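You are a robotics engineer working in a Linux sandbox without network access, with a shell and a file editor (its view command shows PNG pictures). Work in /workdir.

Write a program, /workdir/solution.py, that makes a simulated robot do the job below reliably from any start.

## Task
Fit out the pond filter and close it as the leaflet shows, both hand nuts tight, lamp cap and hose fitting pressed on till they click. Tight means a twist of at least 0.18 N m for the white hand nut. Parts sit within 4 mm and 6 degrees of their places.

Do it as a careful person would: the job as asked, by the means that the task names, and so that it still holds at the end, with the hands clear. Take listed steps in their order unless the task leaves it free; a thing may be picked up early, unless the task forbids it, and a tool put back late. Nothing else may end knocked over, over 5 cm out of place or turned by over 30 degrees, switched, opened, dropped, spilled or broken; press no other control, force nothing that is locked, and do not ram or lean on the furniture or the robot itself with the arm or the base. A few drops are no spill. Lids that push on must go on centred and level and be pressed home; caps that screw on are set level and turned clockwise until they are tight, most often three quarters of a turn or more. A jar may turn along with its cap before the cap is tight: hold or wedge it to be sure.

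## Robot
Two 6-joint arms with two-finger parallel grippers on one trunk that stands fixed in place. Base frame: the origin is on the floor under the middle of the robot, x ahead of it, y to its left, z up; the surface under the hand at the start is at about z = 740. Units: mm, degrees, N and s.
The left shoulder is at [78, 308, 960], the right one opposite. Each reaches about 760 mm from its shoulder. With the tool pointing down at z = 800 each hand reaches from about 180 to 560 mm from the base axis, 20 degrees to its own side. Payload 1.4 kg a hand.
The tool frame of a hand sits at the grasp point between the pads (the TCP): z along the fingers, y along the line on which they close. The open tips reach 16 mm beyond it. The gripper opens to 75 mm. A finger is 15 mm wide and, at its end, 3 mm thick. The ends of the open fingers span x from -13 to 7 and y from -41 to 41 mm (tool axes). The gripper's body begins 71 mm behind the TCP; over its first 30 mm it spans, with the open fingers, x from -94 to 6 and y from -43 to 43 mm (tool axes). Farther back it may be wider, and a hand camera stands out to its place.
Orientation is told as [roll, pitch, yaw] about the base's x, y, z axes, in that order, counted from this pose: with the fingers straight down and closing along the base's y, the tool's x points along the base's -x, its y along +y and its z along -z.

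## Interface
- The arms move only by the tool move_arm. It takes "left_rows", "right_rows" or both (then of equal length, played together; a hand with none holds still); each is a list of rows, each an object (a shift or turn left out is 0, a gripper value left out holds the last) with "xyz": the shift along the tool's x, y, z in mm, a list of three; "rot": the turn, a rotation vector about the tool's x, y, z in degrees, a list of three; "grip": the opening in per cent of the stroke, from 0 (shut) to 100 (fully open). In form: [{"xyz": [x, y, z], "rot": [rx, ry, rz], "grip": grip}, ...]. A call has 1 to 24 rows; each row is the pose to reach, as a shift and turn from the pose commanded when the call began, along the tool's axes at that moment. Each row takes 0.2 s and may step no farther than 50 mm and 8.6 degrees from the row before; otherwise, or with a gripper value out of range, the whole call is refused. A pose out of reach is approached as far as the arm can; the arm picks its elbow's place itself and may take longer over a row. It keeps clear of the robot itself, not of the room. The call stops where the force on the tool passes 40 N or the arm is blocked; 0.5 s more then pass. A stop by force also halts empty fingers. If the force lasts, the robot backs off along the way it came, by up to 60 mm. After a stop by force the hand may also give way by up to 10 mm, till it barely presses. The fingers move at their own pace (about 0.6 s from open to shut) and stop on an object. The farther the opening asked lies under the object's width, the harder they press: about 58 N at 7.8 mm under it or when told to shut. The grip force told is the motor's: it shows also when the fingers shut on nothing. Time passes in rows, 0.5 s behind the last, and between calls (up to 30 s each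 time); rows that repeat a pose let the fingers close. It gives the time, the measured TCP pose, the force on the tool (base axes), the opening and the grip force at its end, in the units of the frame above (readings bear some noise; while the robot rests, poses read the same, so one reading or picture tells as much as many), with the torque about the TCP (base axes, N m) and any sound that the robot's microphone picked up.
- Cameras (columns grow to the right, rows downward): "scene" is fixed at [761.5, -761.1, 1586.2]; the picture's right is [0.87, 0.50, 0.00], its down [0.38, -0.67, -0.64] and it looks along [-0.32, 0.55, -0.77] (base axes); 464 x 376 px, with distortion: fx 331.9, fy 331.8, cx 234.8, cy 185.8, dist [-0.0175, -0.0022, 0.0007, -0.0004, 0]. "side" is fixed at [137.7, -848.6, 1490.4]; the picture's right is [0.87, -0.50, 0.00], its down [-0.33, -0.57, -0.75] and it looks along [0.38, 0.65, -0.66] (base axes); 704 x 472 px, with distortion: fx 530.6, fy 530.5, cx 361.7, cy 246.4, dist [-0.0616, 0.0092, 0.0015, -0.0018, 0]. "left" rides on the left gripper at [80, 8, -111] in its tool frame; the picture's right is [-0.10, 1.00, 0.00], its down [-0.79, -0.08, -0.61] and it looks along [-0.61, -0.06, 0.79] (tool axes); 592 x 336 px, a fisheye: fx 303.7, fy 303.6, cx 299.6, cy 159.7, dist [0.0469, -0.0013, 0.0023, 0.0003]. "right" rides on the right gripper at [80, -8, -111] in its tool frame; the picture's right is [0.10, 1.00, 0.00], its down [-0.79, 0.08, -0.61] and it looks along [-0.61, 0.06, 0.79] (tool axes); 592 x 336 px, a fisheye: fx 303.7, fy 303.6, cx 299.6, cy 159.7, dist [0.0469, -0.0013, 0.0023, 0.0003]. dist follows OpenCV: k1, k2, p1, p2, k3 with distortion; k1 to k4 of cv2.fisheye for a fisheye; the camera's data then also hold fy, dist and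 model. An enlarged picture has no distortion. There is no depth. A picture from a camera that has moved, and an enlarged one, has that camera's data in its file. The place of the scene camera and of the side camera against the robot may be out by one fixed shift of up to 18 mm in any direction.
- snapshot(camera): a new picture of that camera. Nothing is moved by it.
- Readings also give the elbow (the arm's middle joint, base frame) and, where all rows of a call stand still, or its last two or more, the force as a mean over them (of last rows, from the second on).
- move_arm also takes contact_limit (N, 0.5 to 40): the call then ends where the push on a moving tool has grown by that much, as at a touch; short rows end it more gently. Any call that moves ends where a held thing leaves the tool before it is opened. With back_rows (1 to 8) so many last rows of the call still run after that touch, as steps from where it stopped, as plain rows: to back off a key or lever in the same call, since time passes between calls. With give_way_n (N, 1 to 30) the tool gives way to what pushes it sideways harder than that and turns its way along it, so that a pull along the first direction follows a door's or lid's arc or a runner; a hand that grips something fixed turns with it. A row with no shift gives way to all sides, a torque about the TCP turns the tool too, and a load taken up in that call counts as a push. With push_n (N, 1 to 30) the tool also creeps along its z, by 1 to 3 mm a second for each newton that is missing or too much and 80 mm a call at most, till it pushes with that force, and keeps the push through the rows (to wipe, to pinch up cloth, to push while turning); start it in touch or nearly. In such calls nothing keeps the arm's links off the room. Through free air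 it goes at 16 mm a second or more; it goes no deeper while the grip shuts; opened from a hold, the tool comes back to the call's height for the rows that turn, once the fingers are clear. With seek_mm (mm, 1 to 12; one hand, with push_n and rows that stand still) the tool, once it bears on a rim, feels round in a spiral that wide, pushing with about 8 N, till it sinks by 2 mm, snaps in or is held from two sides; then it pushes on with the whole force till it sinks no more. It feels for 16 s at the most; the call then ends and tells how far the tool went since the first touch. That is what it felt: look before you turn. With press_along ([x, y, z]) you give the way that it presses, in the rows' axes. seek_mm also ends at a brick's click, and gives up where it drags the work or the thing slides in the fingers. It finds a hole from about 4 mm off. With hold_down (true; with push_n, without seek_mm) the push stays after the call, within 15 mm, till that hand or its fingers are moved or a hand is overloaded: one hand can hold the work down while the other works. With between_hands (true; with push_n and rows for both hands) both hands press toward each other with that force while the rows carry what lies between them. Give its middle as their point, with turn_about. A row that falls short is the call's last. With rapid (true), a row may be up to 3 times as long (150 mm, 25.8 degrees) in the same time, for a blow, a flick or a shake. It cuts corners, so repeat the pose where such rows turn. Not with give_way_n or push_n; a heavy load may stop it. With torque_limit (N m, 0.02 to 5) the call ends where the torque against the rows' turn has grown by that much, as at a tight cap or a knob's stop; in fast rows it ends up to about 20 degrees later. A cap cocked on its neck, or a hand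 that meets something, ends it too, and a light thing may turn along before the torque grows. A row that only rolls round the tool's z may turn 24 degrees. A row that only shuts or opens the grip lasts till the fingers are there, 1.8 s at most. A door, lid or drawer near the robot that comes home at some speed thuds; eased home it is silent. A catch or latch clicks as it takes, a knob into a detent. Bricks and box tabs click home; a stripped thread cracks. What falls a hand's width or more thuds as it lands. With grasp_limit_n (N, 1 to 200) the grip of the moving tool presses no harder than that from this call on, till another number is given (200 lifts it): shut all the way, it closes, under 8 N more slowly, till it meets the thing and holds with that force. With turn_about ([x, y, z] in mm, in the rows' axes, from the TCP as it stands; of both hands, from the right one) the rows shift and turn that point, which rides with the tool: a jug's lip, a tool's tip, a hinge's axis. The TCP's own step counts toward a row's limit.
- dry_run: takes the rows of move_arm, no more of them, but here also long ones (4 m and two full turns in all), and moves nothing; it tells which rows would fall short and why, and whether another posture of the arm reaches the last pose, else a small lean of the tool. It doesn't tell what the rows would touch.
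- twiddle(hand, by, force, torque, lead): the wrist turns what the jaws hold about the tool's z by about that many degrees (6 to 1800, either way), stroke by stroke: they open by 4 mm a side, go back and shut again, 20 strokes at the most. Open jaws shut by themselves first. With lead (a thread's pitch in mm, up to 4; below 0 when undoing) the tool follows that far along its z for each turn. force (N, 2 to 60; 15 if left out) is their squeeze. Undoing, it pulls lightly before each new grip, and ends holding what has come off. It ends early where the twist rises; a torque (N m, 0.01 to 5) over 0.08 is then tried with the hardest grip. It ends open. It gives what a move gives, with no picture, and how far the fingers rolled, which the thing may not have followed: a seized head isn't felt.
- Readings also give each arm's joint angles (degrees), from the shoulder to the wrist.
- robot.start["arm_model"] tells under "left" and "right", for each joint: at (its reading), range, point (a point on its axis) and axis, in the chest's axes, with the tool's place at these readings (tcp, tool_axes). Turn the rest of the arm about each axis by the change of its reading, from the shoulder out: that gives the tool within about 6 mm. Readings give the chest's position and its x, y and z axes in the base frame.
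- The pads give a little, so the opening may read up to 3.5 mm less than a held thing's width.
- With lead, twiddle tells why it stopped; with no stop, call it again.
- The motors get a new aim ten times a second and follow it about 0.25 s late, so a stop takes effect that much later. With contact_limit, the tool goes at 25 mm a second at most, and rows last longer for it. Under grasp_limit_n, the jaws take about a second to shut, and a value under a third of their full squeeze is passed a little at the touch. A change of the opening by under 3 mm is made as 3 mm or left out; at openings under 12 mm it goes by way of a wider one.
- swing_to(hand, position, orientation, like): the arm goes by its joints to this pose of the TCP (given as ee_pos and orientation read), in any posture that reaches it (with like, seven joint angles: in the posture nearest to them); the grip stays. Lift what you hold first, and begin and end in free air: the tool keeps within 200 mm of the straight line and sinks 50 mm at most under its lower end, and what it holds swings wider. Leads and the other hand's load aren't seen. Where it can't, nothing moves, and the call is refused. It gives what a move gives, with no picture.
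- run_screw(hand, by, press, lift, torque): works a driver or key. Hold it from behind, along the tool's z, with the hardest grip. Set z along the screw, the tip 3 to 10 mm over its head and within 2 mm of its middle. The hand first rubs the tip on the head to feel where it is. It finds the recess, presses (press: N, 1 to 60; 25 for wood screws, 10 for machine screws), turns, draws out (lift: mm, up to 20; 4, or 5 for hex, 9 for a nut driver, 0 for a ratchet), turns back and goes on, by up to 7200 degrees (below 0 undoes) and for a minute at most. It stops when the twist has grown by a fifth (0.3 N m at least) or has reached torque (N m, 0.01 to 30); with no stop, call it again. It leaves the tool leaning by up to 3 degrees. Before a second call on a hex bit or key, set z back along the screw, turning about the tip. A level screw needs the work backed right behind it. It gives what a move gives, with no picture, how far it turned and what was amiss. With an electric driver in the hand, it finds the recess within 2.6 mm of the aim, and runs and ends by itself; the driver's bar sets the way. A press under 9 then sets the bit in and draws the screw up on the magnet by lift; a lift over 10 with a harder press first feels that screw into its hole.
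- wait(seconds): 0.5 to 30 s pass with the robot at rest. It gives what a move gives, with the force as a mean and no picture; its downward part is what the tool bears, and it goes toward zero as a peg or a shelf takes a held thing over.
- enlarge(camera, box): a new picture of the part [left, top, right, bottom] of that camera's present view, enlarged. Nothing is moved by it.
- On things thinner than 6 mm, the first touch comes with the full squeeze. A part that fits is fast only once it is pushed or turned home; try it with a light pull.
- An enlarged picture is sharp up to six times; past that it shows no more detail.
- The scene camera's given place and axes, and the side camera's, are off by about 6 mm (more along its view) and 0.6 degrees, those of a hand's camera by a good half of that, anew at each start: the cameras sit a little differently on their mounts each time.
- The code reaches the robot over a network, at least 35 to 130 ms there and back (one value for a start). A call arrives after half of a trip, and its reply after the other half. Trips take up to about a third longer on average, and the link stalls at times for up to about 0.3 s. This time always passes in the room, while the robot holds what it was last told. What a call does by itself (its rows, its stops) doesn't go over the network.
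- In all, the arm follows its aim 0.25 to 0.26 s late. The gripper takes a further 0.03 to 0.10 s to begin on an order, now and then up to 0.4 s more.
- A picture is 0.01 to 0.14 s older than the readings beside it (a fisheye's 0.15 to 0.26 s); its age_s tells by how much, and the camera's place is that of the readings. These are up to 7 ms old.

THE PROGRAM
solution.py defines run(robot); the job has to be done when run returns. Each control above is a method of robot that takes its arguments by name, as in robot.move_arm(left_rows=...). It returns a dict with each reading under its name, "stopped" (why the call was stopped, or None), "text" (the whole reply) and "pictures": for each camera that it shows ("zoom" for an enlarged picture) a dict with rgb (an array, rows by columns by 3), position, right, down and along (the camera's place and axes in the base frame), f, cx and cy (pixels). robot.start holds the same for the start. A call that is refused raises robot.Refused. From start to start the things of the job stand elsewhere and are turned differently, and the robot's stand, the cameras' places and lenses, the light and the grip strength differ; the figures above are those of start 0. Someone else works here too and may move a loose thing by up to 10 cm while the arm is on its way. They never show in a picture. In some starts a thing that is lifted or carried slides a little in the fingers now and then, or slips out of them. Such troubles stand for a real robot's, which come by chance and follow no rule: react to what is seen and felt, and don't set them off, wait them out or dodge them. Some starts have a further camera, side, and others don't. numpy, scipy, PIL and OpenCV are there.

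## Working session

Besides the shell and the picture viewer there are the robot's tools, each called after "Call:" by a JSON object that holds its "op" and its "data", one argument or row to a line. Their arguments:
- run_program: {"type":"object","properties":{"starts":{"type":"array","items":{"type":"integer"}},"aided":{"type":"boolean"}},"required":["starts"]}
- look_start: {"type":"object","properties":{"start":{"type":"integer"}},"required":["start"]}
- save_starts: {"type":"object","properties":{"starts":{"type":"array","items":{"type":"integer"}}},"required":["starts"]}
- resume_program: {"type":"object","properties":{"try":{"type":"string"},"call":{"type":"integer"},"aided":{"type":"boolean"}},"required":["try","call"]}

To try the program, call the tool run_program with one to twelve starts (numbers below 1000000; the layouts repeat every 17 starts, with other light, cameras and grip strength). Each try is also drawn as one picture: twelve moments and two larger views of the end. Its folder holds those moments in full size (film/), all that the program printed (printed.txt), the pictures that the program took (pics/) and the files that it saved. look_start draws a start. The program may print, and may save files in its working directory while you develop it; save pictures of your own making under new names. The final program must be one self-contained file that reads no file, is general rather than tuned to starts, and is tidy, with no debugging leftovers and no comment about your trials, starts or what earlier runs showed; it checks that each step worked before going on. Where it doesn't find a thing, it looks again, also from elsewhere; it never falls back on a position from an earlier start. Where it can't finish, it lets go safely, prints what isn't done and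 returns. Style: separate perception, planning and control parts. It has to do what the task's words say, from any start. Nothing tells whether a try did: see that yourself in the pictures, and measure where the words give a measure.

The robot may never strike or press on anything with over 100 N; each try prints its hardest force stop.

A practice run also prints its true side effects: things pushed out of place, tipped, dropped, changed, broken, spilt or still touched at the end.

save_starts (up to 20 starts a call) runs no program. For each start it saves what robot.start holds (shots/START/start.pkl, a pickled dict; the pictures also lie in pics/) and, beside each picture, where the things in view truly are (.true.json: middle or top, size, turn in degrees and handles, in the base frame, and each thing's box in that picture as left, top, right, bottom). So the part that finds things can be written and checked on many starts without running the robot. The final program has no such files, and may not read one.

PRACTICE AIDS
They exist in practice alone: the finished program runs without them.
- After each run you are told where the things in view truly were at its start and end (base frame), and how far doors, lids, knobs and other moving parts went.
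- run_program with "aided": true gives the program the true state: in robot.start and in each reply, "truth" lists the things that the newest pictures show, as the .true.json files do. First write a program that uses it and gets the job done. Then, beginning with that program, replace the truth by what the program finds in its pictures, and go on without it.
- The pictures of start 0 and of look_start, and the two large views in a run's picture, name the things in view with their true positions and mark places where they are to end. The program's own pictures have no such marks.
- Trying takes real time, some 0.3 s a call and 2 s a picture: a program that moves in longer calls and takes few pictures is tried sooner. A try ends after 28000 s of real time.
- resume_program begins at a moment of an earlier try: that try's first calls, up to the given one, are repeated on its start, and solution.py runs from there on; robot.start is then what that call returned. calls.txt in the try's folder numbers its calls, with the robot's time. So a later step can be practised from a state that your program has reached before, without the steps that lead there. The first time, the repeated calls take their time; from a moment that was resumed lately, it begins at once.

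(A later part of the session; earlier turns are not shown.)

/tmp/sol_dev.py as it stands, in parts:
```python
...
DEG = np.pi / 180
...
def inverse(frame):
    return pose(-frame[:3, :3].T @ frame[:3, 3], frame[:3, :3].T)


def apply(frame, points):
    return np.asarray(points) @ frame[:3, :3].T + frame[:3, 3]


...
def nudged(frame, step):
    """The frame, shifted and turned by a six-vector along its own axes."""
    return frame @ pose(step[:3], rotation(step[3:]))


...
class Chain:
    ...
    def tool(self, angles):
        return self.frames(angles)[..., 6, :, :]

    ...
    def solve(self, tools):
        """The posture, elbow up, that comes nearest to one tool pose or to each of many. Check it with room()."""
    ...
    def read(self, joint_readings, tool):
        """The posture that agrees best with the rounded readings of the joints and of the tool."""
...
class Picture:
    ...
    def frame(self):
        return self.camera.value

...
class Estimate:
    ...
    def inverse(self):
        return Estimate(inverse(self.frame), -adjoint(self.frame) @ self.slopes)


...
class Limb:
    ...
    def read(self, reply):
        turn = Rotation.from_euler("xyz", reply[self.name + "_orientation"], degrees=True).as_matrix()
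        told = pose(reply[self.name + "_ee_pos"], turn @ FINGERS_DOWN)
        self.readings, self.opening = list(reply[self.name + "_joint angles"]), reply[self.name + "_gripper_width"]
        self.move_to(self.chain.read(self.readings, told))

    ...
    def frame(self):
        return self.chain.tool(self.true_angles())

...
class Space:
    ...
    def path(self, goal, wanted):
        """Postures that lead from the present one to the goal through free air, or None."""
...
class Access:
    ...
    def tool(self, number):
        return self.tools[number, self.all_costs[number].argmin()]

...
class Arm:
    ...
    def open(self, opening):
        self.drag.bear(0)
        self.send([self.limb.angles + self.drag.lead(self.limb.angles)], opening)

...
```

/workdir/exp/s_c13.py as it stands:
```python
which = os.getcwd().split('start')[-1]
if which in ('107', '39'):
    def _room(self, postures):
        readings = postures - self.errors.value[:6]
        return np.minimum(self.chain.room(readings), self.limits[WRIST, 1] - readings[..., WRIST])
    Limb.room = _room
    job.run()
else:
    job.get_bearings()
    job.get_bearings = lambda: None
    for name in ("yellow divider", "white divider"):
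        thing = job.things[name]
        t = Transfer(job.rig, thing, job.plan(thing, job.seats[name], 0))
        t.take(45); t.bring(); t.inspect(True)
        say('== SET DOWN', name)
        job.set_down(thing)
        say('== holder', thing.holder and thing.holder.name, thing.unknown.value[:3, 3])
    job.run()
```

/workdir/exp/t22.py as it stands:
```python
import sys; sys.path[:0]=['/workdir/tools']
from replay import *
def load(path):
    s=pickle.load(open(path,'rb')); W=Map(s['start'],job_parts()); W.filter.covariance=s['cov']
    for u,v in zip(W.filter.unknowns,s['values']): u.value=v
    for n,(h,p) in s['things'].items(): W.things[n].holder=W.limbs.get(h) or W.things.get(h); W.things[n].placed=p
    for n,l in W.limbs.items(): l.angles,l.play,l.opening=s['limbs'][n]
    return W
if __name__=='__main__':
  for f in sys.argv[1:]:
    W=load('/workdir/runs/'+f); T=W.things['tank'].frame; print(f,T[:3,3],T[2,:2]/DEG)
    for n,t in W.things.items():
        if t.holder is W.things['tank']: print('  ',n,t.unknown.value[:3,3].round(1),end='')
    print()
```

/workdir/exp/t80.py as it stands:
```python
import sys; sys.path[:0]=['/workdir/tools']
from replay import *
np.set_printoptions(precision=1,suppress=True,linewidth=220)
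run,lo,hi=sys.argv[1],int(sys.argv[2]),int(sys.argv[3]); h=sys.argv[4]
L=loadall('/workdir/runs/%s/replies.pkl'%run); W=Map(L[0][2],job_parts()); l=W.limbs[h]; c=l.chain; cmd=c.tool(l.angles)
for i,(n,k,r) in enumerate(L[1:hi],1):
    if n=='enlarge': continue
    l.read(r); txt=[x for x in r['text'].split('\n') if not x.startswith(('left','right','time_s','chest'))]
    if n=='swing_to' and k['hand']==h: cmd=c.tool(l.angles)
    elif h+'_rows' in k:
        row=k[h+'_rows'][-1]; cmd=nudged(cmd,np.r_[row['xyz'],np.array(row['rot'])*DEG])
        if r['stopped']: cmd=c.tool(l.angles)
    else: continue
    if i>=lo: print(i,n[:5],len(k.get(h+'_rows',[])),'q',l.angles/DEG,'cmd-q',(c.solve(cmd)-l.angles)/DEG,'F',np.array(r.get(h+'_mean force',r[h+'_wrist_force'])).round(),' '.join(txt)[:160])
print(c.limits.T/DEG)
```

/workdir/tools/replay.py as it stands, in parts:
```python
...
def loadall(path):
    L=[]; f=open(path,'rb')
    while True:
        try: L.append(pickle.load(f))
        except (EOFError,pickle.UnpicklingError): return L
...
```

```bash
cd /workdir; python3 exp/t80.py 042_start107 84 112 right | cut -c1-200; python3 exp/t80.py 042_start104 148 180 left | cut -c1-200; sed -n '/BEGIN white/,/BEGIN brush 1/p' runs/041_start104/log.txt | grep -v track | cut -c1-160
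```

```text
84 move_ 1 q [ 58.3  29.6   9.7  38.9   4.4 -22.6] cmd-q [ 0.  -0.2 -0.1 -0.  -0.1  0.1] F [-1. -2. -0.] 
85 move_ 8 q [ 58.3  26.    5.   48.1   4.4 -22.7] cmd-q [ 0.1 -0.4 -0.8 -0.2 -0.1  0.2] F [ 0. -1. -1.] 
86 move_ 24 q [ 40.   50.8 -52.1  81.2  -4.7  40.4] cmd-q [-0.2  1.6 -1.2  1.2 -0.6  0.9] F [-4. -3. -1.] 
87 move_ 2 q [ 40.2  51.1 -52.6  81.3  -4.6  40.4] cmd-q [ 0.2 -0.6 -0.1 -0.1  0.2 -0.1] F [ 1.  2. -0.] 
91 move_ 6 q [ 40.6  50.3 -49.5  78.6  -4.2  40.3] cmd-q [-0.1 -0.3 -0.6  0.3  0.1 -0.1] F [4. 5. 2.] 
94 move_ 5 q [ 40.1  49.8 -50.6  78.6  -4.3  40.3] cmd-q [ 0.   0.1  1.  -0.1  0.1  0. ] F [-6. -5. -3.] 
95 move_ 5 q [ 40.2  52.3 -51.9  80.6  -4.2  40.2] cmd-q [ 0.  -1.9  1.2 -1.4 -0.1  0.1] F [-2. -2. -2.] 
96 move_ 5 q [ 40.2  52.2 -52.6  80.4  -4.2  40.3] cmd-q [ 0.1 -0.4 -0.4 -0.1  0.   0. ] F [-3. -3. -1.] 
97 move_ 7 q [ 40.2  53.1 -52.3  80.3  -4.2  40.2] cmd-q [ 0.1  0.  -0.4  0.  -0.   0.1] F [-6. -5. -3.] 
98 move_ 5 q [ 40.   53.3 -51.1  78.8  -4.1  40.2] cmd-q [-0.1 -0.7 -1.4  0.3 -0.1  0.1] F [ 0.  0. -1.] 
99 move_ 5 q [ 40.   52.3 -50.7  78.9  -4.3  40.2] cmd-q [-0.  -0.3 -0.6 -0.5 -0.2  0.1] F [-2. -1. -2.] 
100 move_ 5 q [ 40.1  52.2 -50.5  78.8  -4.2  40.2] cmd-q [-0.  -0.3 -0.4 -0.5 -0.1  0. ] F [-4. -4. -2.] 
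103 move_ 5 q [ 40.1  52.2 -50.9  79.1  -4.2  40.2] cmd-q [ 0.1 -0.4  0.2 -1.  -0.   0.1] F [-4. -4. -4.] 
104 move_ 5 q [ 40.2  52.3 -51.6  79.4  -4.   40.2] cmd-q [-0.  -0.5  0.5 -1.1 -0.2  0.1] F [2. 1. 1.] 
105 move_ 7 q [ 40.2  51.3 -47.8  76.7  -4.   40.3] cmd-q [ 0.1 -1.4  0.6 -0.6 -0.  -0. ] F [2. 3. 0.] 
106 move_ 5 q [ 40.1  51.2 -48.1  77.   -4.1  40.2] cmd-q [ 0.2 -1.   0.2 -0.8 -0.3  0.1] F [ 2.  1. -0.] 
107 move_ 5 q [ 40.   51.2 -48.8  77.4  -3.9  40.2] cmd-q [ 0.1 -0.7  0.6 -0.9 -0.3  0. ] F [3. 4. 2.] 
108 move_ 5 q [ 40.   51.1 -48.5  77.3  -3.9  39.9] cmd-q [ 0.1 -0.5 -0.4 -0.4 -0.1 -0.1] F [-2. -2. -2.] 
109 move_ 8 q [ 40.   51.9 -47.6  76.7  -3.9  39.9] cmd-q [ 0.1  0.3 -1.   0.1 -0.   0.1] F [-4. -2. -3.] 
110 move_ 11 q [ 40.4  48.7 -36.2  67.3  -4.5  40.2] cmd-q [-0.  -0.8 -0.4 -0.1  0.1 -0. ] F [-0.  1. -2.] 
111 move_ 7 q [ 40.1  48.6 -31.6  62.5  -4.1  40.2] cmd-q [ 0.2 -0.5 -0.3 -0.1 -0.2  0.1] F [5. 3. 1.] 
[[-148.   -88.   -69.2  -88.   -88.  -118. ]
 [ 173.   118.    85.    88.    88.   118. ]]
148 move_ 8 q [-18.9  22.3  11.6  57.  -19.6  90.8] cmd-q [ 0.1 -0.5 -0.6  0.1 -0.  -0.1] F [ 0.  1. -1.] 
150 move_ 24 q [-26.7  42.8 -36.4  63.3   7.1  -7.8] cmd-q [ 0.4  1.1 -1.3  1.   1.5 -1.2] F [-8.  4. -4.] 
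151 move_ 5 q [-26.7  43.5 -37.3  63.6   8.4  -9.9] cmd-q [ 0.2 -0.2 -0.5 -0.1  0.1 -0. ] F [-4.  3. -3.] 
155 move_ 6 q [-26.5  43.3 -35.8  61.8   8.8  -9.5] cmd-q [ 0.2 -0.4  0.6 -0.8 -0.1 -0.2] F [ 2. -1. -1.] 
158 move_ 5 q [-26.4  44.2 -36.   61.9   8.7  -9.5] cmd-q [-0.  -0.6 -0.2 -0.4  0.1  0. ] F [-2.  0. -2.] 
159 move_ 5 q [-26.4  44.2 -36.1  61.9   8.7  -9.5] cmd-q [ 0.1 -0.3 -0.3 -0.3  0.1  0. ] F [-4.  2. -3.] 
160 move_ 7 q [-26.5  45.3 -36.2  61.8   8.7  -9.5] cmd-q [ 0.1 -0.2 -0.3  0.   0.1  0.1] F [ 1. -1.  0.] 
161 move_ 5 q [-26.6  45.4 -36.4  61.5   8.8  -9.5] cmd-q [ 0.1 -0.4 -0.2 -1.   0.2 -0. ] F [-1.  1. -1.] 
162 move_ 5 q [-26.6  45.3 -36.2  61.4   8.8  -9.5] cmd-q [ 0.1 -0.2 -0.6 -0.8  0.2  0. ] F [ 0. -0. -0.] 
163 move_ 5 q [-26.6  45.3 -36.2  61.4   8.8  -9.5] cmd-q [ 0.  -0.3 -0.4 -1.1  0.3  0. ] F [ 0. -1.  0.] 
164 move_ 5 q [-26.5  45.3 -36.2  61.4   8.8  -9.5] cmd-q [ 0.  -0.3 -0.4 -1.   0.1  0.1] F [ 2. -1. -0.] 
165 move_ 5 q [-26.5  45.4 -36.3  61.4   8.8  -9.5] cmd-q [ 0.  -0.3 -0.3 -1.2  0.2  0. ] F [ 2. -1.  0.] 
166 move_ 5 q [-26.5  45.3 -36.2  61.3   8.8  -9.5] cmd-q [ 0.1 -0.3 -0.5 -1.2  0.1  0. ] F [ 2. -0.  0.] 
167 move_ 5 q [-26.5  45.4 -36.3  61.4   8.8  -9.5] cmd-q [ 0.  -0.4 -0.3 -1.3  0.1  0. ] F [-1.  0. -0.] 
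168 move_ 5 q [-26.6  45.4 -36.3  61.4   8.8  -9.5] cmd-q [ 0.1 -0.3 -0.4 -1.3  0.1  0. ] F [ 1. -1. -1.] 
171 move_ 6 q [-26.5  44.2 -33.4  59.1   8.8  -9.5] cmd-q [ 0.  -1.1  0.4 -1.5  0.1  0. ] F [ 1.  0. -0.] 
172 move_ 5 q [-26.5  44.3 -33.5  59.2   8.7  -9.5] cmd-q [-0.  -1.  -0.2 -1.   0.1  0. ] F [-2. -0. -2.] 
173 move_ 5 q [-26.5  43.9 -33.5  59.3   8.4  -9.5] cmd-q [ 0.1 -0.6 -0.3 -1.   0.2  0. ] F [-3.  2. -2.] 
174 move_ 5 q [-26.5  43.8 -33.5  59.2   8.5  -9.5] cmd-q [ 0.1 -0.5 -0.4 -0.9  0.3  0. ] F [-1. -1. -1.] 
175 move_ 5 q [-26.5  43.8 -33.5  59.2   8.5  -9.5] cmd-q [ 0.1 -0.5 -0.3 -0.9  0.3 -0. ] F [0. 0. 0.] 
176 move_ 5 q [-26.5  43.8 -33.4  59.2   8.5  -9.5] cmd-q [ 0.  -0.5 -0.4 -0.9  0.3  0. ] F [ 2. -2.  0.] 
177 move_ 5 q [-26.6  43.8 -33.4  59.2   8.6  -9.5] cmd-q [ 0.1 -0.5 -0.3 -0.9  0.2  0. ] F [-0. -0. -2.] 
178 move_ 7 q [-26.6  45.4 -33.6  59.2   8.6  -9.5] cmd-q [ 0.1 -0.7 -0.2 -0.8  0.2  0. ] F [-1.  1. -1.] 
179 move_ 10 q [-26.5  43.  -24.   50.1   8.6  -9.8] cmd-q [ 0.1 -0.7 -0.1 -0.9  0.1  0.2] F [ 3. -1.  0.] 
[[-173.   -88.   -69.3  -88.   -88.  -118. ]
 [ 148.   118.    85.    88.    88.   118. ]]
  71   152 == BEGIN white divider cpu 46
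  71   152   route [('left', [544.0, 68.0, 746.0], 22)] 8.65
  71   152   leg left Style(reserve=1, gap=5, cramped=False, swivel=0)
  76   160   settle [ 0.1 -0.2 -0.3 -0.  -0.   0. ]
  78   163   settle [-0.6  0.5 -2.2  0.   0.2 -0.2]
  79   165   settle [-0.3  0.2 -1.4 -0.   0.1 -0.2]
  80   167   settle [-0.2  0.1 -1.1 -0.   0.  -0.2]
  81   168   settle [-0.  -0.  -1.  -0.   0.  -0.3]
  82   170   shut 3.1 4
  89   190   inspect white divider [ -1.9   4.4 111.8] [ 1.1 -0.1 -0.1] sd [0.2 0.2 0.2] [0.1 0.1 0.1] grip [ 0.9 -0.1  1.1  0.1  0.2 -0.2]
  90   193   settle [ 0.  -1.3  0.8 -0.9  0.3  0.1]
  91   195   settle [ 0.1 -1.   0.7 -0.9  0.3  0.1]
  92   196   settle [ 0.1  0.6  0.4 -0.5  0.2  0.1]
  94   196   inspect white divider [ -1.9  -1.9 105. ] [ 0.  -0.1 -0.3] sd [0.2 0.2 0.2] [0.1 0.1 0.1] grip [ 1.  -0.1  1.1  0.1  0.2 -0.1]
  94   196   settle [ 0.8  1.6  0.3 -0.4  0.2  0.5]
  95   199   settle [ 0.2 -2.5  0.6 -0.8  0.2  0.4]
  96   201   settle [-0.  -2.2  0.5 -0.8  0.2  0.4]
  97   202   settle [ 0.  -2.2  0.4 -0.8  0.2  0.4]
  98   204   settle [ 0.  -2.2  0.5 -0.8  0.3  0.4]
  99   206   settle [ 0.1 -1.2  0.5 -0.7  0.2  0.4]
 100   207   settle [ 0.  -1.2  0.4 -0.7  0.2  0.4]
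 101   209   settle [ 0.4  3.5  0.1 -0.3  0.1  0.3]
 102   211   settle [ 0.2  0.5  0.2 -0.5  0.2  0.4]
 103   213   dropped 100 93.74
 103   213   settle [-0.  -0.1  0.4 -1.3  0.4  0.2]
 104   214   settle [-0.2  0.1  0.3 -1.1  0.4  0.1]
 105   216   settle [-0.1  0.   0.5 -1.1  0.4  0.2]
 106   218   settle [ 0.4  0.   0.3 -1.1  0.4  0.2]
 107   220   settle [ 0.4  0.   0.3 -1.1  0.5  0.2]
 108   221   settle [ 0.4  0.   0.3 -1.1  0.5  0.2]
 109   223   settle [-0.1 -0.   0.4 -1.1  0.5  0.2]
 110   225   settle [ 0.6 -0.   0.4 -1.1  0.3  0.2]
 111   226   settle [ 0.1  0.1  0.3 -1.1  0.5  0.2]
 113   226   inspect white divider [-0.8 -0.7 94.2] [ 1.1 -0.5 -0.3] sd [0.2 0.2 0.2] [0.1 0.1 0.1] grip [ 1.1 -0.1  1.1  0.1  0.2 -0.1]
 113   226   settle [ 0.9 -0.1  0.3 -1.2  0.4  0.7]
 114   230   settle [ 1.1  0.   1.3 -0.7  0.3  0.7]
 115   231   settle [-0.9 -0.   0.6 -0.5  0.3  0.5]
 116   233   dropped 89 80.47
 121   243   press 6.0 [  0.8  -0.3   8.2 -10.   20.   60. ] [509.5  74.8 828.8]
 122   244   seated 0.83
 124   244   inspect white divider [-0.1 -0.9  1.3] [-0.  -0.1 -0.1] sd [0.2 0.3 0.2] [0.1 0.1 0.1] grip [ 1.  -0.1  0.8  0.   0.3 -0.1]
 129   251   left white divider [-0.2 -0.7  1.7] [ 0.1 -0.3 -0. ] sd [0.4 0.4 0.4] [0.2 0.2 0.3] grip 
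 129   251 == BEGIN brush 1 cpu 54
```

```bash
cd /workdir; sed -n 72,77p runs/041_start107/calls.txt | cut -c1-150; echo '{"until": {"107":"brush 1"}, "script": "/workdir/exp/s_c13.py", "state": {"107": "/workdir/runs/041_start107/state_74.pkl"}}' > dev.json
```

```text
72 158.0 s move_arm
73 158.1 s enlarge
74 158.8 s enlarge
75 163.2 s move_arm
76 166.7 s move_arm
77 166.9 s enlarge
```

Call:
{"op": "resume_program", "data": {
  "try": "041_start107",
  "call": 74
}}

```text
start 107: the program ran to its end; ended at 486 s after 171 calls; force stops 0; side effects: none; picture: runs/043_start107/film.png
truly, at the start (base frame, mm): filter tank middle [420.0, 50.0, 804.0], turned -90.0 degrees; yellow divider middle [233.0, 17.0, 792.0], turned -9.0 degrees; white divider middle [277.0, 10.0, 792.0], turned -9.0 degrees; grey standpipe middle [343.0, 283.0, 784.0], turned -109.0 degrees; orange cartridge middle [526.0, 537.0, 786.0], turned -107.0 degrees; purple cartridge middle [235.0, 265.0, 786.0], turned -137.0 degrees; blue filter pad middle [499.0, 343.0, 787.0], turned -59.0 degrees; red filter pad middle [561.0, 123.0, 787.0], turned -168.0 degrees; green filter pad middle [405.0, 513.0, 787.0], turned -88.0 degrees; black filter brush middle [609.0, 432.0, 786.0], turned -51.0 degrees; black filter brush middle [236.0, 390.0, 786.0], turned 140.0 degrees; black filter brush middle [390.0, 384.0, 786.0], turned -164.0 degrees; green filter lid middle [410.0, -222.0, 755.0], turned 0.0 degrees; ultraviolet lamp middle [237.0, -95.0, 801.0], turned -99.0 degrees; white hand nut middle [392.0, -347.0, 749.0], turned -115.0 degrees; white hand nut middle [637.0, -291.0, 749.0], turned -148.0 degrees
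truly, at the end (base frame, mm): filter tank middle [420.0, 50.0, 804.0], turned -90.0 degrees; yellow divider middle [421.0, 114.0, 792.0], turned 90.0 degrees; white divider middle [241.0, 136.0, 747.0], turned -98.0 degrees; grey standpipe middle [343.0, 283.0, 784.0], turned -109.0 degrees; orange cartridge middle [526.0, 537.0, 786.0], turned -107.0 degrees; purple cartridge middle [235.0, 265.0, 786.0], turned -137.0 degrees; blue filter pad middle [499.0, 343.0, 787.0], turned -59.0 degrees; red filter pad middle [561.0, 123.0, 787.0], turned -168.0 degrees; green filter pad middle [405.0, 513.0, 787.0], turned -88.0 degrees; black filter brush middle [609.0, 432.0, 786.0], turned -51.0 degrees; black filter brush middle [236.0, 390.0, 786.0], turned 140.0 degrees; black filter brush middle [390.0, 384.0, 786.0], turned -164.0 degrees; green filter lid middle [410.0, -222.0, 755.0], turned 0.0 degrees; ultraviolet lamp middle [238.0, -95.0, 801.0], turned -98.0 degrees; white hand nut middle [392.0, -347.0, 749.0], turned -115.0 degrees; white hand nut middle [637.0, -291.0, 749.0], turned -148.0 degrees
Setback with the white divider: the arm does not reach that far.
Stopped: the white divider is out of reach. Not done: white divider, brush 1, brush 2, brush 3, blue pad, red pad, green pad, standpipe, purple cartridge, orange cartridge, lid, nut 1, nut 2, lamp, hose fitting, lamp cap.
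done 1 calls 245 cpu 37
```

```bash
cd /workdir; grep -v "track\|merits" runs/043_start107/log.txt | cut -c1-200 | head -120
```

```text
  74     0 == BEGIN white divider cpu 1
  74     0   route [('right', [410.0, 2.0, 747.0], 7)] 5.57
  74     0   leg right Style(reserve=1, gap=5, cramped=False, swivel=0)
  80   170   settle [-0.7 -1.2 -0.3 -0.1 -0.  -0.2]
  81   172   settle [-0.3 -0.6 -0.3  0.  -0.1 -0.2]
  83   174   settle [-1.6 -3.2 -1.5 -0.2  0.1  0. ]
  84   176   settle [ 1.3  0.3  0.9  0.2 -0.2  0. ]
  85   178   settle [ 1.3 -0.2 -0.   0.1 -0.  -0.3]
  86   180   settle [ 0.6  0.3 -0.1  0.3  0.1 -0.3]
  87   182   shut 3.2 4
  93   196   inspect white divider [ -5.4   9.1 113.8] [1.5 1.  0. ] sd [0.2 0.2 0.2] [0.1 0.1 0.1] grip [-0.5  0.1 -0.4 -0.2 -0.7 -0.3]
  94   200   settle [ 0.1  0.9  1.1  0.7  0.5 -0.1]
  95   201   settle [-0.1 -0.7  0.   0.   0.5 -0.1]
  97   201   inspect white divider [ -1.    1.5 106.5] [ 0.4 -0.3  0.2] sd [0.2 0.2 0.2] [0.1 0.1 0.1] grip [-0.7  0.1 -0.4 -0.2 -0.6 -0.2]
  97   201   settle [-0.1 -0.7 -0.2  0.1  0.5 -0.4]
  98   205   dropped 100 97.8
  99   207   settle [ 0.  -0.4 -0.3  0.1  0.5 -0.1]
 101   207   inspect white divider [ -0.8   1.2 106.7] [ 0.3 -0.4  0.2] sd [0.2 0.2 0.2] [0.1 0.1 0.1] grip [-0.7  0.1 -0.4 -0.2 -0.6 -0.2]
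 101   207   settle [-0.1 -0.2 -0.2  0.2  0.6 -0.4]
 102   210   dropped 100 97.1
 104   214   settle [ 0.3 -0.1 -1.5 -0.  -0.1 -0.1]
 105   216   settle [ 0.3 -0.5  3.1  0.8  0.7 -0.1]
 106   217   settle [ 0.3 -0.8  1.2  0.3  0.3 -0. ]
 107   219   settle [ 0.3 -0.3  0.3  0.3  0.1 -0. ]
 109   219   inspect white divider [ -2.    0.5 105. ] [-0.   0.   0.1] sd [0.2 0.2 0.2] [0.1 0.1 0.1] grip [-0.7  0.1 -0.5 -0.2 -0.5 -0.2]
 109   219   settle [ 0.3  0.4  0.3  0.4  0.3 -0.2]
 110   222   dropped 100 103.65
 111   224   settle [ 0.8 -1.5  0.1  0.1  0.1 -0.1]
 112   226   settle [ 0.1  0.7  0.9  0.7  0.6 -0.1]
 114   226   inspect white divider [ -0.5  -1.3 102.8] [-0.6 -0.5  0.1] sd [0.2 0.2 0.2] [0.1 0.1 0.1] grip [-0.7  0.1 -0.5 -0.2 -0.5 -0.2]
 114   226   settle [ 0.4  3.2  1.1  0.8  0.7 -0.2]
 115   228   settle [ 0.1  2.6  1.1  0.7  0.7 -0.2]
 116   230   settle [ 2.4 -7.7 -2.8 -0.7 -0.1 -0.3]
 117   232   settle [ 0.1 -0.1 -0.1  0.3  0.7 -0.2]
 118   234   dropped 100 93.28
 118   234   settle [-1.5  0.1  0.6  1.1  1.3 -0.1]
 119   236   settle [ 0.4 -0.1 -0.4  1.1  0.5  0.2]
 120   237   settle [ 2.3 -0.1 -2.   0.8 -0.1  0.1]
 121   239   settle [ 4.1 -1.1 -2.1 -0.2 -0.1  0.1]
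 122   241   settle [ 2.1 -0.5 -1.9  0.1  0.1  0.1]
 123   242   settle [ 2.4 -0.6 -2.   0.   0.   0. ]
 124   244   settle [ 2.  -0.5 -3.2 -0.2 -0.2  0.1]
 125   246   settle [-0.4 -0.7 -1.8 -0.3  0.6 -0. ]
 126   248   settle [ 0.4 -0.8 -1.9 -0.3  0.4 -0. ]
 128   248   inspect white divider [ -1.8   8.6 100.5] [ 1.3 -0.4  0.3] sd [0.2 0.2 0.2] [0.1 0.1 0.1] grip [-0.7  0.1 -0.5 -0.2 -0.9 -0.2]
 128   248   settle [-0.3 -2.2 -1.8 -0.5  0.6 -0.7]
 129   250   settle [-0.7 -1.5 -2.1 -0.3  0.6 -0.3]
 130   252   settle [-0.6 -0.6 -1.8  0.1  0.6  0.7]
 131   254   settle [ 0.6 -0.8 -1.9 -0.1  0.6  0.6]
 132   256   settle [ 2.2 -1.1 -2.   0.1  0.2  0.4]
 133   257   settle [ 2.9 -1.2 -2.1  0.2  0.2  0.4]
 134   259   settle [13.3 -3.  -1.9 -0.3 -0.2  0.4]
 135   261   settle [ 6.5 -1.5 -2.   0.   0.1  0.1]
 136   263   settle [ 4.8 -1.3 -1.8  0.   0.1  0.3]
 137   265   dropped 89 99.52
 139   269   settle [ 2.  -0.5 -1.5 -0.5 -0.4  0. ]
 140   271   settle [ 1.2 -0.7 -1.4 -0.8 -0.1  0.1]
 141   273   settle [ 1.4 -0.6 -1.3 -0.8 -0.2  0.1]
 142   274   settle [ 1.3 -0.6 -1.2 -0.8 -0.2  0.1]
 143   276   settle [ 0.7 -0.7 -1.3 -0.9 -0.1 -0.1]
 144   278   settle [ 1.  -0.8 -1.3 -0.9 -0.2 -0.1]
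 145   279   settle [ 1.  -0.7 -1.1 -1.  -0.3 -0.1]
 146   281   settle [ 1.2 -0.7 -1.2 -1.1 -0.3 -0.1]
 147   283   settle [ 1.4 -0.7 -1.2 -1.1 -0.3 -0.2]
 149   283   inspect white divider [-2.1  9.5 99.1] [2.7 0.8 0.2] sd [0.2 0.2 0.2] [0.1 0.1 0.1] grip [-0.7  0.1 -0.4 -0.1 -1.4 -0.2]
 149   283   settle [ 0.7 -2.6 -1.4 -1.4 -0.2 -0.4]
 150   286   settle [ 1.6 -2.5 -1.  -1.4 -0.5 -0.2]
 151   287   settle [ 2.3 -2.  -1.2 -1.2 -0.5 -0.4]
 152   289   settle [ 3.5 -2.2 -1.1 -1.4 -0.6 -0.4]
 153   290   settle [ 1.9 -1.4 -1.  -1.2 -0.6 -0.5]
 154   292   settle [ 1.5 -1.2 -1.1 -1.3 -0.6 -0.5]
 155   294   settle [ 1.2 -1.2 -1.  -1.3 -0.7 -0.5]
 156   295   settle [ 1.7 -1.1 -0.9 -1.5 -0.8 -0.6]
 157   297   settle [-1.6 -0.4 -1.4 -0.8 -0.2 -0.7]
 158   300   dropped 89 98.04
 159   301   settle [-0.5 -0.1 -1.  -0.5 -0.  -0.2]
 160   303   settle [-0.3 -0.1 -1.1 -0.5 -0.  -0.3]
 161   305   settle [-0.3 -0.1 -1.1 -0.5 -0.  -0.3]
 162   306   settle [-0.1 -0.1 -1.1 -0.6 -0.1 -0.3]
 163   308   settle [ 0.  -0.1 -1.1 -0.6 -0.1 -0.3]
 164   310   settle [ 0.2 -0.1 -1.2 -0.6 -0.1 -0.3]
 165   311   settle [ 0.1 -0.1 -1.2 -0.5 -0.  -0.3]
 166   313   settle [-0.1 -0.2 -1.3 -0.5  0.  -0.2]
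 167   315   settle [ 0.  -0.1 -1.2 -0.5  0.  -0.2]
 169   315   inspect white divider [ 0.1  4.8 99.2] [2.3 0.1 0.2] sd [0.2 0.2 0.2] [0.1 0.1 0.1] grip [-0.6  0.1 -0.4 -0.  -2.2 -0.1]
 169   315   settle [-4.7 -1.  -1.4 -1.1  0.3 -0.4]
 170   318   settle [-2.7 -0.9 -1.4 -1.1  0.2 -0.6]
 171   319   settle [-1.7 -0.9 -1.4 -1.1  0.2 -0.6]
 172   321   settle [-2.  -0.8 -1.2 -1.1  0.2 -0.6]
 173   322   settle [-1.5 -0.8 -1.3 -1.1  0.2 -0.6]
 174   324   settle [-1.1 -0.9 -1.4 -1.1  0.1 -0.5]
 175   326   settle [ 0.2 -0.6 -1.  -1.   0.  -0.7]
 176   328   settle [ 0.9 -0.6 -1.  -1.   0.   0. ]
 177   329   settle [-0.7  1.   0.6 -0.5  0.5 -0.6]
 178   331   dropped 89 88.66
 180   335   settle [1.3 0.7 0.6 1.3 0.3 0. ]
 181   337   settle [0.6 0.1 1.1 0.7 0.8 0.1]
 182   339   settle [0.3 0.1 1.3 0.8 0.8 0.1]
 183   340   settle [0.3 0.1 1.2 0.8 0.7 0.1]
 184   342   settle [-0.8  0.4  1.2  1.1  0.9  0.1]
 185   344   settle [-0.5  0.4  1.2  1.1  0.8  0.1]
 186   346   settle [ 1.3  0.4  1.7  1.1  0.7 -0. ]
 187   347   settle [-2.7  0.9  1.8  1.4  1.3 -0.1]
 188   349   settle [-2.   0.8  1.4  1.2  1.2 -0.1]
 190   349   inspect white divider [ 4.7  8.7 91.4] [10.7 -1.4  0.2] sd [0.2 0.2 0.3] [0.1 0.1 0.1] grip [  0.8   0.1   0.6  -0.1 -14.3  -0.1]
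 190   349   settle [-8.8 -2.6  1.2 -6.7  1.3 -0.5]
 191   353   settle [ 3.6 -0.4  0.3 -3.4 -2.7  2.3]
 192   355   settle [ 2.3 -0.   0.5 -3.4 -2.6  2.1]
 193   356   settle [ 4.2 -0.2  0.3 -3.4 -2.7  2.3]
 194   358   settle [ 1.8  0.4  0.6 -3.2 -2.6  2.2]
 195   360   settle [ 1.4  0.8  1.3 -3.  -2.4  1.8]
 196   361   settle [ 2.5  0.7  1.2 -3.  -2.4  1.7]
 197   363   settle [ 1.4  0.8  1.4 -3.1 -2.4  1.7]
 198   365   settle [ 2.5  0.7  1.2 -3.1 -2.4  1.6]
 199   367   dropped 89 89.33
 200   369   settle [ 0.5  0.3  1.  -3.  -2.6  0.6]
 201   372   wrist stop 79.02 [-0.5 -1.   1.1  9.  -1.2 -0.1]
 201   372   settle [27.6 -2.9  1.9 -5.7 -5.8 -0.3]
 202   375   wrist stop 76.29 [-0.2  0.3 -1.1  2.8 -0.2 -0.5]
 202   375   settle [ 3.8  1.2  1.9 -3.2 -3.   0.3]
```

```bash
cd /workdir; cat exp/t80.py; grep -v "track\|merits" runs/043_start107/log.txt | cut -c1-200 | tail -n +121; sed -n '/^  93 /,/^ 150 /p' runs/043_start107/log.txt | grep "track\|inspect" | cut -c1-200
```

```text
import sys; sys.path[:0]=['/workdir/tools']
from replay import *
np.set_printoptions(precision=1,suppress=True,linewidth=220)
run,lo,hi=sys.argv[1],int(sys.argv[2]),int(sys.argv[3]); h=sys.argv[4]
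L=loadall('/workdir/runs/%s/replies.pkl'%run); W=Map(L[0][2],job_parts()); l=W.limbs[h]; c=l.chain; cmd=c.tool(l.angles)
for i,(n,k,r) in enumerate(L[1:hi],1):
    if n=='enlarge': continue
    l.read(r); txt=[x for x in r['text'].split('\n') if not x.startswith(('left','right','time_s','chest'))]
    if n=='swing_to' and k['hand']==h: cmd=c.tool(l.angles)
    elif h+'_rows' in k:
        row=k[h+'_rows'][-1]; cmd=nudged(cmd,np.r_[row['xyz'],np.array(row['rot'])*DEG])
        if r['stopped']: cmd=c.tool(l.angles)
    else: continue
    if i>=lo: print(i,n[:5],len(k.get(h+'_rows',[])),'q',l.angles/DEG,'cmd-q',(c.solve(cmd)-l.angles)/DEG,'F',np.array(r.get(h+'_mean force',r[h+'_wrist_force'])).round(),' '.join(txt)[:160])
print(c.limits.T/DEG)
 203   377   settle [ 5.   1.1  2.9 -3.6 -3.3  0.4]
 204   379   settle [ 5.5  1.2  2.9 -3.4 -3.5  0.5]
 205   381   settle [ 3.8  1.3  0.8 -4.3 -3.1  0.1]
 206   382   settle [ 6.7  1.   3.8 -3.2 -3.3  0.4]
 207   384   settle [ 5.3  1.2  3.  -3.3 -3.2  0.6]
 208   386   settle [ 5.2  1.3  3.  -2.8 -3.6  0.9]
 210   386   inspect white divider [-6.3  4.2 88.7] [13.9  6.  -2. ] sd [0.2 0.2 0.2] [0.1 0.1 0.1] grip [  1.    0.1   1.   -0.5 -22.8  -0. ]
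 210   386   settle [12.  -2.   2.1 -8.9 -3.7  4.8]
 211   389   settle [16.6 -0.9  3.1 -6.2 -7.   4. ]
 212   391   settle [15.7 -0.7  3.1 -6.4 -6.7  2.8]
 213   393   settle [15.4 -0.7  3.1 -6.4 -6.7  3. ]
 214   395   settle [16.2 -0.7  3.  -6.4 -6.7  2.9]
 215   397   settle [15.9 -0.7  3.1 -6.4 -6.7  2.9]
 216   399   settle [15.1 -0.6  3.2 -6.4 -6.6  2.9]
 217   401   settle [16.1 -0.6  3.1 -6.5 -6.6  2.4]
 218   402   settle [15.1 -0.4  2.9 -6.4 -6.5  2.6]
 219   404   dropped 89 84.74
 219   404   trouble the arm does not reach that far
 234   446   review [] [] 0.88 [ -0.3  -0.9   0.  250.9 167.5 742. ]
 238   456   review [] [] 0.87 [ -0.3  -0.9   0.  249.  164.4 742. ]
 242   466   review ['lid', 'brush 1'] [] 0.94 [ -0.5  -0.9   0.  257.4 174.3 742. ]
  93   196    track l tank sup 0.93 mer 0.93 n 526  [ 3.9 -0.8  0.4] [-0.  -0.3 -0.1]
  93   196    track l white divider sup 0.86 mer 0.86 n 230  [-0.5 -1.2  0.2] [-0.2  0.1  0. ]
  93   196    track r white divider sup 0.95 mer 0.95 n 146  [0.1 0.1 0. ] [-0. -0. -0.]
  93   196   inspect white divider [ -5.4   9.1 113.8] [1.5 1.  0. ] sd [0.2 0.2 0.2] [0.1 0.1 0.1] grip [-0.5  0.1 -0.4 -0.2 -0.7 -0.3]
  96   201    track r tank sup 0.92 mer 0.92 n 492  [ 0.5  1.1 -0.6] [ 0.1 -0.  -0.1]
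  96   201    track r white divider sup 0.77 mer 0.77 n 147  [0.1 0.1 0. ] [-0.1 -0.  -0.1]
  97   201    track l tank sup 0.94 mer 0.94 n 520  [ 0.3 -0.  -0.1] [-0.  -0.   0.1]
  97   201    track l white divider sup 0.87 mer 0.87 n 237  [-0.5 -0.1  0. ] [-0.  0.  0.]
  97   201   inspect white divider [ -1.    1.5 106.5] [ 0.4 -0.3  0.2] sd [0.2 0.2 0.2] [0.1 0.1 0.1] grip [-0.7  0.1 -0.4 -0.2 -0.6 -0.2]
 100   207    track r tank sup 0.91 mer 0.91 n 483  [-1.   0.9  0.3] [ 0.1  0.1 -0. ]
 100   207    track r white divider sup 0.95 mer 0.95 n 147  [0.1 0.  0.1] [-0. -0.  0.]
 101   207    track l tank sup 0.93 mer 0.93 n 531  [ 0.4  0.  -0. ] [-0. -0. -0.]
 101   207    track l white divider sup 0.87 mer 0.87 n 235  [-0.5 -0.1 -0. ] [0.1 0.  0. ]
 101   207   inspect white divider [ -0.8   1.2 106.7] [ 0.3 -0.4  0.2] sd [0.2 0.2 0.2] [0.1 0.1 0.1] grip [-0.7  0.1 -0.4 -0.2 -0.6 -0.2]
 108   219    track r tank sup 0.90 mer 0.90 n 497  [-1.5  0.7  0.3] [ 0.1  0.2 -0.1]
 108   219    track r white divider sup 0.92 mer 0.92 n 147  [ 0.1 -0.   0.1] [-0. -0. -0.]
 109   219    track l tank sup 0.93 mer 0.93 n 531  [-0.2  0.6  0.4] [ 0.  -0.   0.1]
 109   219    track l white divider sup 0.89 mer 0.89 n 238  [-0.6 -0.2  0.1] [-0.  0. -0.]
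 109   219    track r white divider sup 0.92 mer 0.92 n 147  [0.1 0.  0. ] [-0. -0.  0.]
 109   219   inspect white divider [ -2.    0.5 105. ] [-0.   0.   0.1] sd [0.2 0.2 0.2] [0.1 0.1 0.1] grip [-0.7  0.1 -0.5 -0.2 -0.5 -0.2]
 113   226    track r tank sup 0.92 mer 0.92 n 483  [-1.   0.3  0.5] [0.1 0.1 0.1]
 113   226    track r white divider sup 0.94 mer 0.94 n 147  [ 0.1 -0.   0. ] [-0. -0.  0.]
 114   226    track l tank sup 0.94 mer 0.94 n 534  [ 0.   0.1 -0.1] [-0.  0. -0.]
 114   226    track l white divider sup 0.86 mer 0.86 n 239  [-0.5 -0.1  0. ] [0. 0. 0.]
 114   226    track r white divider sup 0.94 mer 0.94 n 147  [0.1 0.  0. ] [-0. -0. -0.]
 114   226   inspect white divider [ -0.5  -1.3 102.8] [-0.6 -0.5  0.1] sd [0.2 0.2 0.2] [0.1 0.1 0.1] grip [-0.7  0.1 -0.5 -0.2 -0.5 -0.2]
 127   248    track r tank sup 0.92 mer 0.92 n 480  [-1.6  1.8  0.4] [ 0.2  0.3 -0.3]
 127   248    track r white divider sup 0.92 mer 0.92 n 152  [ 0.1  0.1 -0.1] [ 0.1 -0.  -0. ]
 128   248    track l tank sup 0.93 mer 0.93 n 524  [ 0.4 -0.4 -0.4] [-0.1  0.  -0. ]
 128   248    track l white divider sup 0.98 mer 0.98 n 241  [-0.5  0.2  0.2] [ 0.4 -0.  -0. ]
 128   248   inspect white divider [ -1.8   8.6 100.5] [ 1.3 -0.4  0.3] sd [0.2 0.2 0.2] [0.1 0.1 0.1] grip [-0.7  0.1 -0.5 -0.2 -0.9 -0.2]
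 148   283    track r tank sup 0.93 mer 0.93 n 493  [-2.2 -0.9 -0.2] [-0.   0.2  0. ]
 148   283    track r white divider sup 0.96 mer 0.96 n 153  [ 0.1  0.2 -0.1] [ 0.2 -0.   0. ]
 149   283    track l tank sup 0.93 mer 0.93 n 520  [0.4 0.3 0.4] [ 0.  -0.   0.1]
 149   283    track l white divider sup 0.97 mer 0.97 n 245  [-0.6  0.6  0.1] [0.3 0.  0. ]
 149   283   inspect white divider [-2.1  9.5 99.1] [2.7 0.8 0.2] sd [0.2 0.2 0.2] [0.1 0.1 0.1] grip [-0.7  0.1 -0.4 -0.1 -1.4 -0.2]
```

```bash
cd /workdir; cat > exp/t86.py <<'E'
import sys; sys.path[:0]=['/workdir/tools','/workdir/exp']
from t22 import *
np.set_printoptions(precision=1,suppress=True,linewidth=220)
run,state,lo,hi,h=sys.argv[1],sys.argv[2],int(sys.argv[3]),int(sys.argv[4]),sys.argv[5]
L=loadall('/workdir/runs/%s/replies.pkl'%run); s=pickle.load(open(state,'rb')); W=load(state); l=W.limbs[h]; c=l.chain; cmd=c.tool(s['arms'][h][1]); T=W.things['tank'].frame
for i,(n,k,r) in enumerate(L[1:],s['calls']+1):
    if n=='enlarge' or i>hi: continue
    l.read(r); txt=[x for x in r['text'].split('\n') if not x.startswith(('left','right','time_s','chest'))]
    if n=='swing_to' and k['hand']==h: cmd=c.tool(l.angles)
    elif h+'_rows' in k:
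        row=k[h+'_rows'][-1]; cmd=nudged(cmd,np.r_[row['xyz'],np.array(row['rot'])*DEG])
        if r['stopped']: cmd=c.tool(l.angles)
    else: continue
    if i>=lo: print(i,len(k.get(h+'_rows',[])),'q',l.angles/DEG,'cmd-q',(c.solve(cmd)-l.angles)/DEG,'tcp',apply(inverse(T),l.frame[:3,3]),'F',np.array(r.get(h+'_mean force',r[h+'_wrist_force'])).round(),(np.array(r[h+'_wrist_torque'])*10).round(),' '.join(txt)[:160])
E
python3 exp/t86.py 043_start107 runs/041_start107/state_74.pkl 87 150 right | cut -c1-220; sed -n 88,93p runs/043_start107/calls.txt
```

```text
87 1 q [ 58.5  29.8   9.5  39.4   3.9 -23.3] cmd-q [-0.  -0.2 -0.1 -0.  -0.2  0.1] tcp [  41.8 -147.7   94.2] F [-0.  0.  0.] [ 0.  0. -0.] 
88 8 q [ 58.3  26.3   4.1  49.1   4.  -23.5] cmd-q [ 0.2 -0.5 -0.1 -0.6 -0.2  0.2] tcp [  44.6 -148.1  138.1] F [ 0.  2. -2.] [-0.  0. -0.] 
89 24 q [ 39.8  52.  -54.   80.9  -4.   40. ] cmd-q [-0.2  0.9 -0.6  2.7 -0.8  0.9] tcp [ 38.    3.8 204.3] F [-6. -4. -4.] [ 2. -1.  1.] 
90 3 q [ 40.2  52.4 -55.8  81.1  -3.9  40. ] cmd-q [ 0.1 -1.4  2.   1.2  0.1 -0. ] tcp [ 32.5   5.3 208.4] F [4. 4. 1.] [ 1. -1.  0.] 
94 7 q [ 40.4  51.7 -51.4  80.1  -3.7  40.1] cmd-q [-0.1 -1.  -0.1  0.2 -0.   0.1] tcp [ 36.6  -3.9 195.1] F [ 1.  1. -0.] [ 0. -0.  0.] 
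95 5 q [ 40.4  51.5 -51.7  80.1  -4.3  40.1] cmd-q [ 0.1 -0.7  0.3  0.1  0.1  0.1] tcp [ 37.4  -1.6 198. ] F [-4. -3. -4.] [ 0. -0. -0.] 
98 8 q [ 40.4  53.1 -52.6  80.4  -4.3  40.1] cmd-q [ 0.  -0.4  0.8 -0.2 -0.   0.1] tcp [ 36.8  -1.  189.5] F [2. 2. 1.] [0. 0. 0.] 
99 6 q [ 40.4  51.7 -52.2  80.4  -4.3  40.1] cmd-q [ 0.1 -0.1 -0.4  0.1 -0.   0. ] tcp [ 37.2  -1.2 198.6] F [-0.  1. -1.] [-0.  0. -0.] 
102 8 q [ 40.5  54.  -54.1  80.9  -3.9  40.1] cmd-q [-0.1 -1.   1.8 -0.4 -0.4  0.1] tcp [ 33.8  -0.6 188.9] F [-5. -2. -1.] [ 1. -1. -1.] 
103 7 q [ 40.6  52.  -54.1  80.6  -3.9  40.1] cmd-q [-0.   0.4 -0.   0.4 -0.   0. ] tcp [ 31.9   0.8 204.2] F [-4. -5. -4.] [ 0. -0.  0.] 
104 6 q [ 40.3  50.8 -51.4  79.9  -3.9  40.1] cmd-q [-0.1 -0.4  0.6  0.2 -0.1  0.1] tcp [ 37.1  -1.2 202.2] F [-4. -3. -2.] [ 0. -0.  0.] 
105 5 q [ 40.2  52.7 -51.6  79.9  -4.   40.1] cmd-q [ 0.1 -1.9  0.1  0.   0.   0.1] tcp [ 37.7  -1.2 188.4] F [7. 5. 1.] [ 0.  0. -0.] 
106 5 q [ 40.2  51.8 -51.3  79.6  -4.   40.1] cmd-q [ 0.1 -0.9 -0.4  0.3 -0.   0.1] tcp [ 37.6  -0.4 194.2] F [-0. -0. -0.] [ 0.  0. -0.] 
107 5 q [ 40.2  51.4 -51.3  79.7  -3.8  40.1] cmd-q [ 0.  -0.8 -0.1 -0.   0.2  0. ] tcp [ 37.3  -1.  196.8] F [ 2.  2. -0.] [-0.  0. -0.] 
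110 7 q [ 40.3  52.3 -52.5  79.8  -3.8  40.1] cmd-q [-0.1  0.   1.1 -0.   0.   0.1] tcp [ 34.6   0.8 195.3] F [-4. -3. -2.] [ 0. -0.  0.] 
111 5 q [ 40.3  52.3 -53.   80.   -3.9  40.1] cmd-q [ 0.  -1.   0.4 -0.2  0.1  0.1] tcp [ 34.3   1.4 197.3] F [5. 5. 0.] [0. 0. 0.] 
112 5 q [ 40.3  52.3 -52.4  80.7  -3.9  40.1] cmd-q [ 0.  -0.6 -0.7  0.1  0.   0.1] tcp [ 37.3  -2.2 195.2] F [ 2.  2. -0.] [ 0.  0. -0.] 
115 5 q [ 40.3  52.2 -52.2  80.6  -4.   40.1] cmd-q [ 0.1 -0.6 -0.8  0.1 -0.2  0.1] tcp [ 37.8  -2.  195. ] F [-2. -2. -2.] [ 0. -0.  0.] 
116 5 q [ 40.4  52.  -54.7  80.8  -4.4  40.1] cmd-q [-0.1 -0.5  1.8 -0.1  0.2  0.1] tcp [ 33.6   3.4 206. ] F [ 1.  0. -0.] [0. 0. 0.] 
117 5 q [ 40.4  52.  -52.7  80.7  -4.4  40.1] cmd-q [ 0.1 -0.6 -0.1  0.1 -0.   0.1] tcp [ 37.6  -0.9 198.1] F [-3. -3. -2.] [ 0. -1.  0.] 
118 8 q [ 40.3  53.8 -52.9  80.8  -4.3  40.1] cmd-q [ 0.1 -0.8  0.1  0.  -0.1  0.1] tcp [ 38.4  -0.9 185.2] F [4. 3. 0.] [-0.  0. -0.] 
119 5 q [ 39.9  53.7 -53.4  80.6  -3.4  40.1] cmd-q [ 0.1 -0.6  0.4 -0.8 -0.6  0.1] tcp [ 37.3   1.5 188.1] F [2. 2. 0.] [-0.  1. -0.] 
120 5 q [ 39.9  53.4 -53.8  80.6  -3.1  40.1] cmd-q [-0.  -0.3  0.4 -0.5 -1.2  0. ] tcp [ 35.    1.9 192.6] F [-5. -3. -3.] [ 1.  0. -0.] 
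121 5 q [ 40.1  54.1 -55.4  80.2  -4.   40.1] cmd-q [-0.1 -0.8  1.5  0.3 -0.3  0.1] tcp [ 32.    7.5 193.1] F [2. 2. 1.] [ 0. -1.  0.] 
122 6 q [ 40.1  52.7 -52.7  79.4  -3.9  40.1] cmd-q [ 0.   0.1 -0.3  0.7 -0.3  0.1] tcp [ 34.6   3.6 192.4] F [-4. -3. -2.] [ 1. -1.  0.] 
123 5 q [ 40.2  52.6 -52.6  79.2  -3.9  40.1] cmd-q [ 0.  -0.5  1.   0.1 -0.2  0.1] tcp [ 34.1   3.6 192.7] F [4. 4. 5.] [ 0. -1.  0.] 
124 5 q [ 40.1  51.4 -51.2  78.5  -3.9  40.1] cmd-q [ 0.1  0.6 -0.1  0.6 -0.2  0.1] tcp [ 35.    3.1 196.2] F [-7. -6. -2.] [ 0. -0. -0.] 
125 5 q [ 40.1  52.3 -51.8  79.   -4.8  39.7] cmd-q [ 0.  -0.3  0.6 -0.6 -0.   0.2] tcp [ 37.4   4.5 192.1] F [-1. -1. -1.] [-0.  0.  0.] 
126 5 q [ 40.1  52.7 -52.5  79.2  -4.7  39.7] cmd-q [ 0.1 -0.3  0.7 -0.3  0.   0.1] tcp [ 36.5   5.4 192.3] F [4. 4. 3.] [-0. -1.  0.] 
129 5 q [ 40.2  52.3 -52.1  79.3  -4.6  40.1] cmd-q [-0.  -0.1  0.8 -0.2  0.6  0.1] tcp [ 36.5   3.8 193.1] F [-6. -6. -2.] [ 0. -0. -0.] 
130 5 q [ 40.2  52.4 -52.1  79.7  -4.3  40.5] cmd-q [ 0.1 -0.6  1.1 -0.5  0.5 -0.1] tcp [ 36.6   1.7 192.4] F [-3. -2. -2.] [ 0. -1. -0.] 
131 5 q [ 40.3  52.4 -52.   79.5  -4.4  40.6] cmd-q [-0.1 -0.4  1.3 -0.8  0.2  0. ] tcp [ 36.    1.7 192.3] F [2. 3. 3.] [-0. -1.  0.] 
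132 5 q [ 39.9  52.6 -52.4  79.6  -3.7  40. ] cmd-q [ 0.  -0.1  0.7 -0.2  0.2  0. ] tcp [ 36.7   3.4 192.7] F [-3. -2. -1.] [ 0. -0.  0.] 
133 5 q [ 39.9  53.3 -53.9  80.4  -3.8  40. ] cmd-q [-0.  -0.5  1.7 -0.7  0.1  0. ] tcp [ 36.    3.8 193. ] F [4. 2. 3.] [-0. -0.  0.] 
134 5 q [ 39.9  54.4 -55.8  80.4  -3.7  40. ] cmd-q [ 0.  -0.8  2.2  0.2 -0.   0. ] tcp [ 31.9   8.1 192.4] F [1. 1. 0.] [ 0. -1.  0.] 
135 6 q [ 40.1  53.3 -53.8  80.2  -3.8  40. ] cmd-q [-0.1 -0.3  1.1  0.   0.1 -0.1] tcp [ 34.5   3.8 192.6] F [3. 2. 2.] [-0. -1. -0.] 
136 5 q [ 40.   52.8 -52.7  79.6  -3.8  40. ] cmd-q [0.1 0.1 0.6 0.4 0.1 0. ] tcp [ 35.5   3.3 192. ] F [-4. -4. -1.] [ 1. -1.  0.] 
137 9 q [ 40.   53.1 -53.   79.7  -3.8  39.9] cmd-q [ 0.1  1.6  0.7 -0.3  0.1  0.1] tcp [ 35.5   3.8 191.3] F [-8. -6. -1.] [ 0. -2. -0.] 
138 6 q [ 40.   53.5 -54.1  80.3  -3.8  40. ] cmd-q [ 0.  -0.3  1.5 -0.8  0.1 -0. ] tcp [ 34.9   4.3 192.6] F [-0. -1.  0.] [-0. -1.  0.] 
139 8 q [ 40.1  49.9 -47.1  75.9  -3.8  40. ] cmd-q [0.  0.1 0.2 1.  0.2 0. ] tcp [ 36.2   1.6 191. ] F [2. 2. 1.] [ 0. -1. -0.] 
140 5 q [ 40.1  50.1 -47.4  75.9  -4.3  40. ] cmd-q [ 0.  -0.1  0.6 -0.2 -0.2 -0. ] tcp [ 36.8   2.9 190.6] F [2. 2. 3.] [ 0. -1.  0.] 
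141 5 q [ 40.1  49.7 -46.7  75.5  -4.2  40. ] cmd-q [ 0.  -0.1  0.6  0.2 -0.1  0. ] tcp [ 36.6   2.5 190.4] F [1. 1. 3.] [-0. -1. -0.] 
142 5 q [ 40.1  49.4 -46.   75.1  -4.2  40. ] cmd-q [ 0.1 -0.1  0.6  0.3  0.   0. ] tcp [ 37.1   2.3 190. ] F [-3. -4. -1.] [ 0. -1. -0.] 
143 5 q [ 40.1  49.4 -46.2  75.1  -4.4  39.7] cmd-q [ 0.1  0.   0.6 -0.3 -0.2 -0. ] tcp [ 37.7   3.  190.2] F [-2. -1.  1.] [ 0. -1. -0.] 
144 5 q [ 40.   49.6 -46.4  75.2  -4.3  39.7] cmd-q [ 0.1  0.   0.7 -0.3 -0.1  0. ] tcp [ 37.5   3.3 190.2] F [-4. -3. -3.] [ 0. -0. -0.] 
145 5 q [ 40.1  48.7 -44.8  74.2  -4.3  39.7] cmd-q [ 0.   0.5 -0.4  0.8 -0.   0. ] tcp [ 37.8   2.4 189.6] F [-5. -5. -3.] [ 0. -1. -0.] 
146 5 q [ 40.1  48.8 -44.9  74.2  -4.3  39.7] cmd-q [ 0.  -0.3  1.2 -0.2  0.   0. ] tcp [ 37.5   2.5 189.9] F [-0.  0.  1.] [ 1. -1.  0.] 
147 5 q [ 40.2  48.7 -44.8  74.1  -4.3  39.7] cmd-q [-0.  -0.2  1.1 -0.1 -0.   0. ] tcp [ 37.1   2.2 190.1] F [3. 2. 4.] [ 0. -2.  0.] 
150 5 q [ 40.   47.8 -43.   72.9  -4.1  39.7] cmd-q [0.2 0.5 0.1 1.  0.7 0.1] tcp [ 38.   2. 189.] F [-1. -1.  1.] [-0. -2. -0.] 
88 183.8 s move_arm
89 189.7 s move_arm
90 190.9 s move_arm
91 196.5 s move_arm
92 196.6 s enlarge
93 197.2 s enlarge
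```

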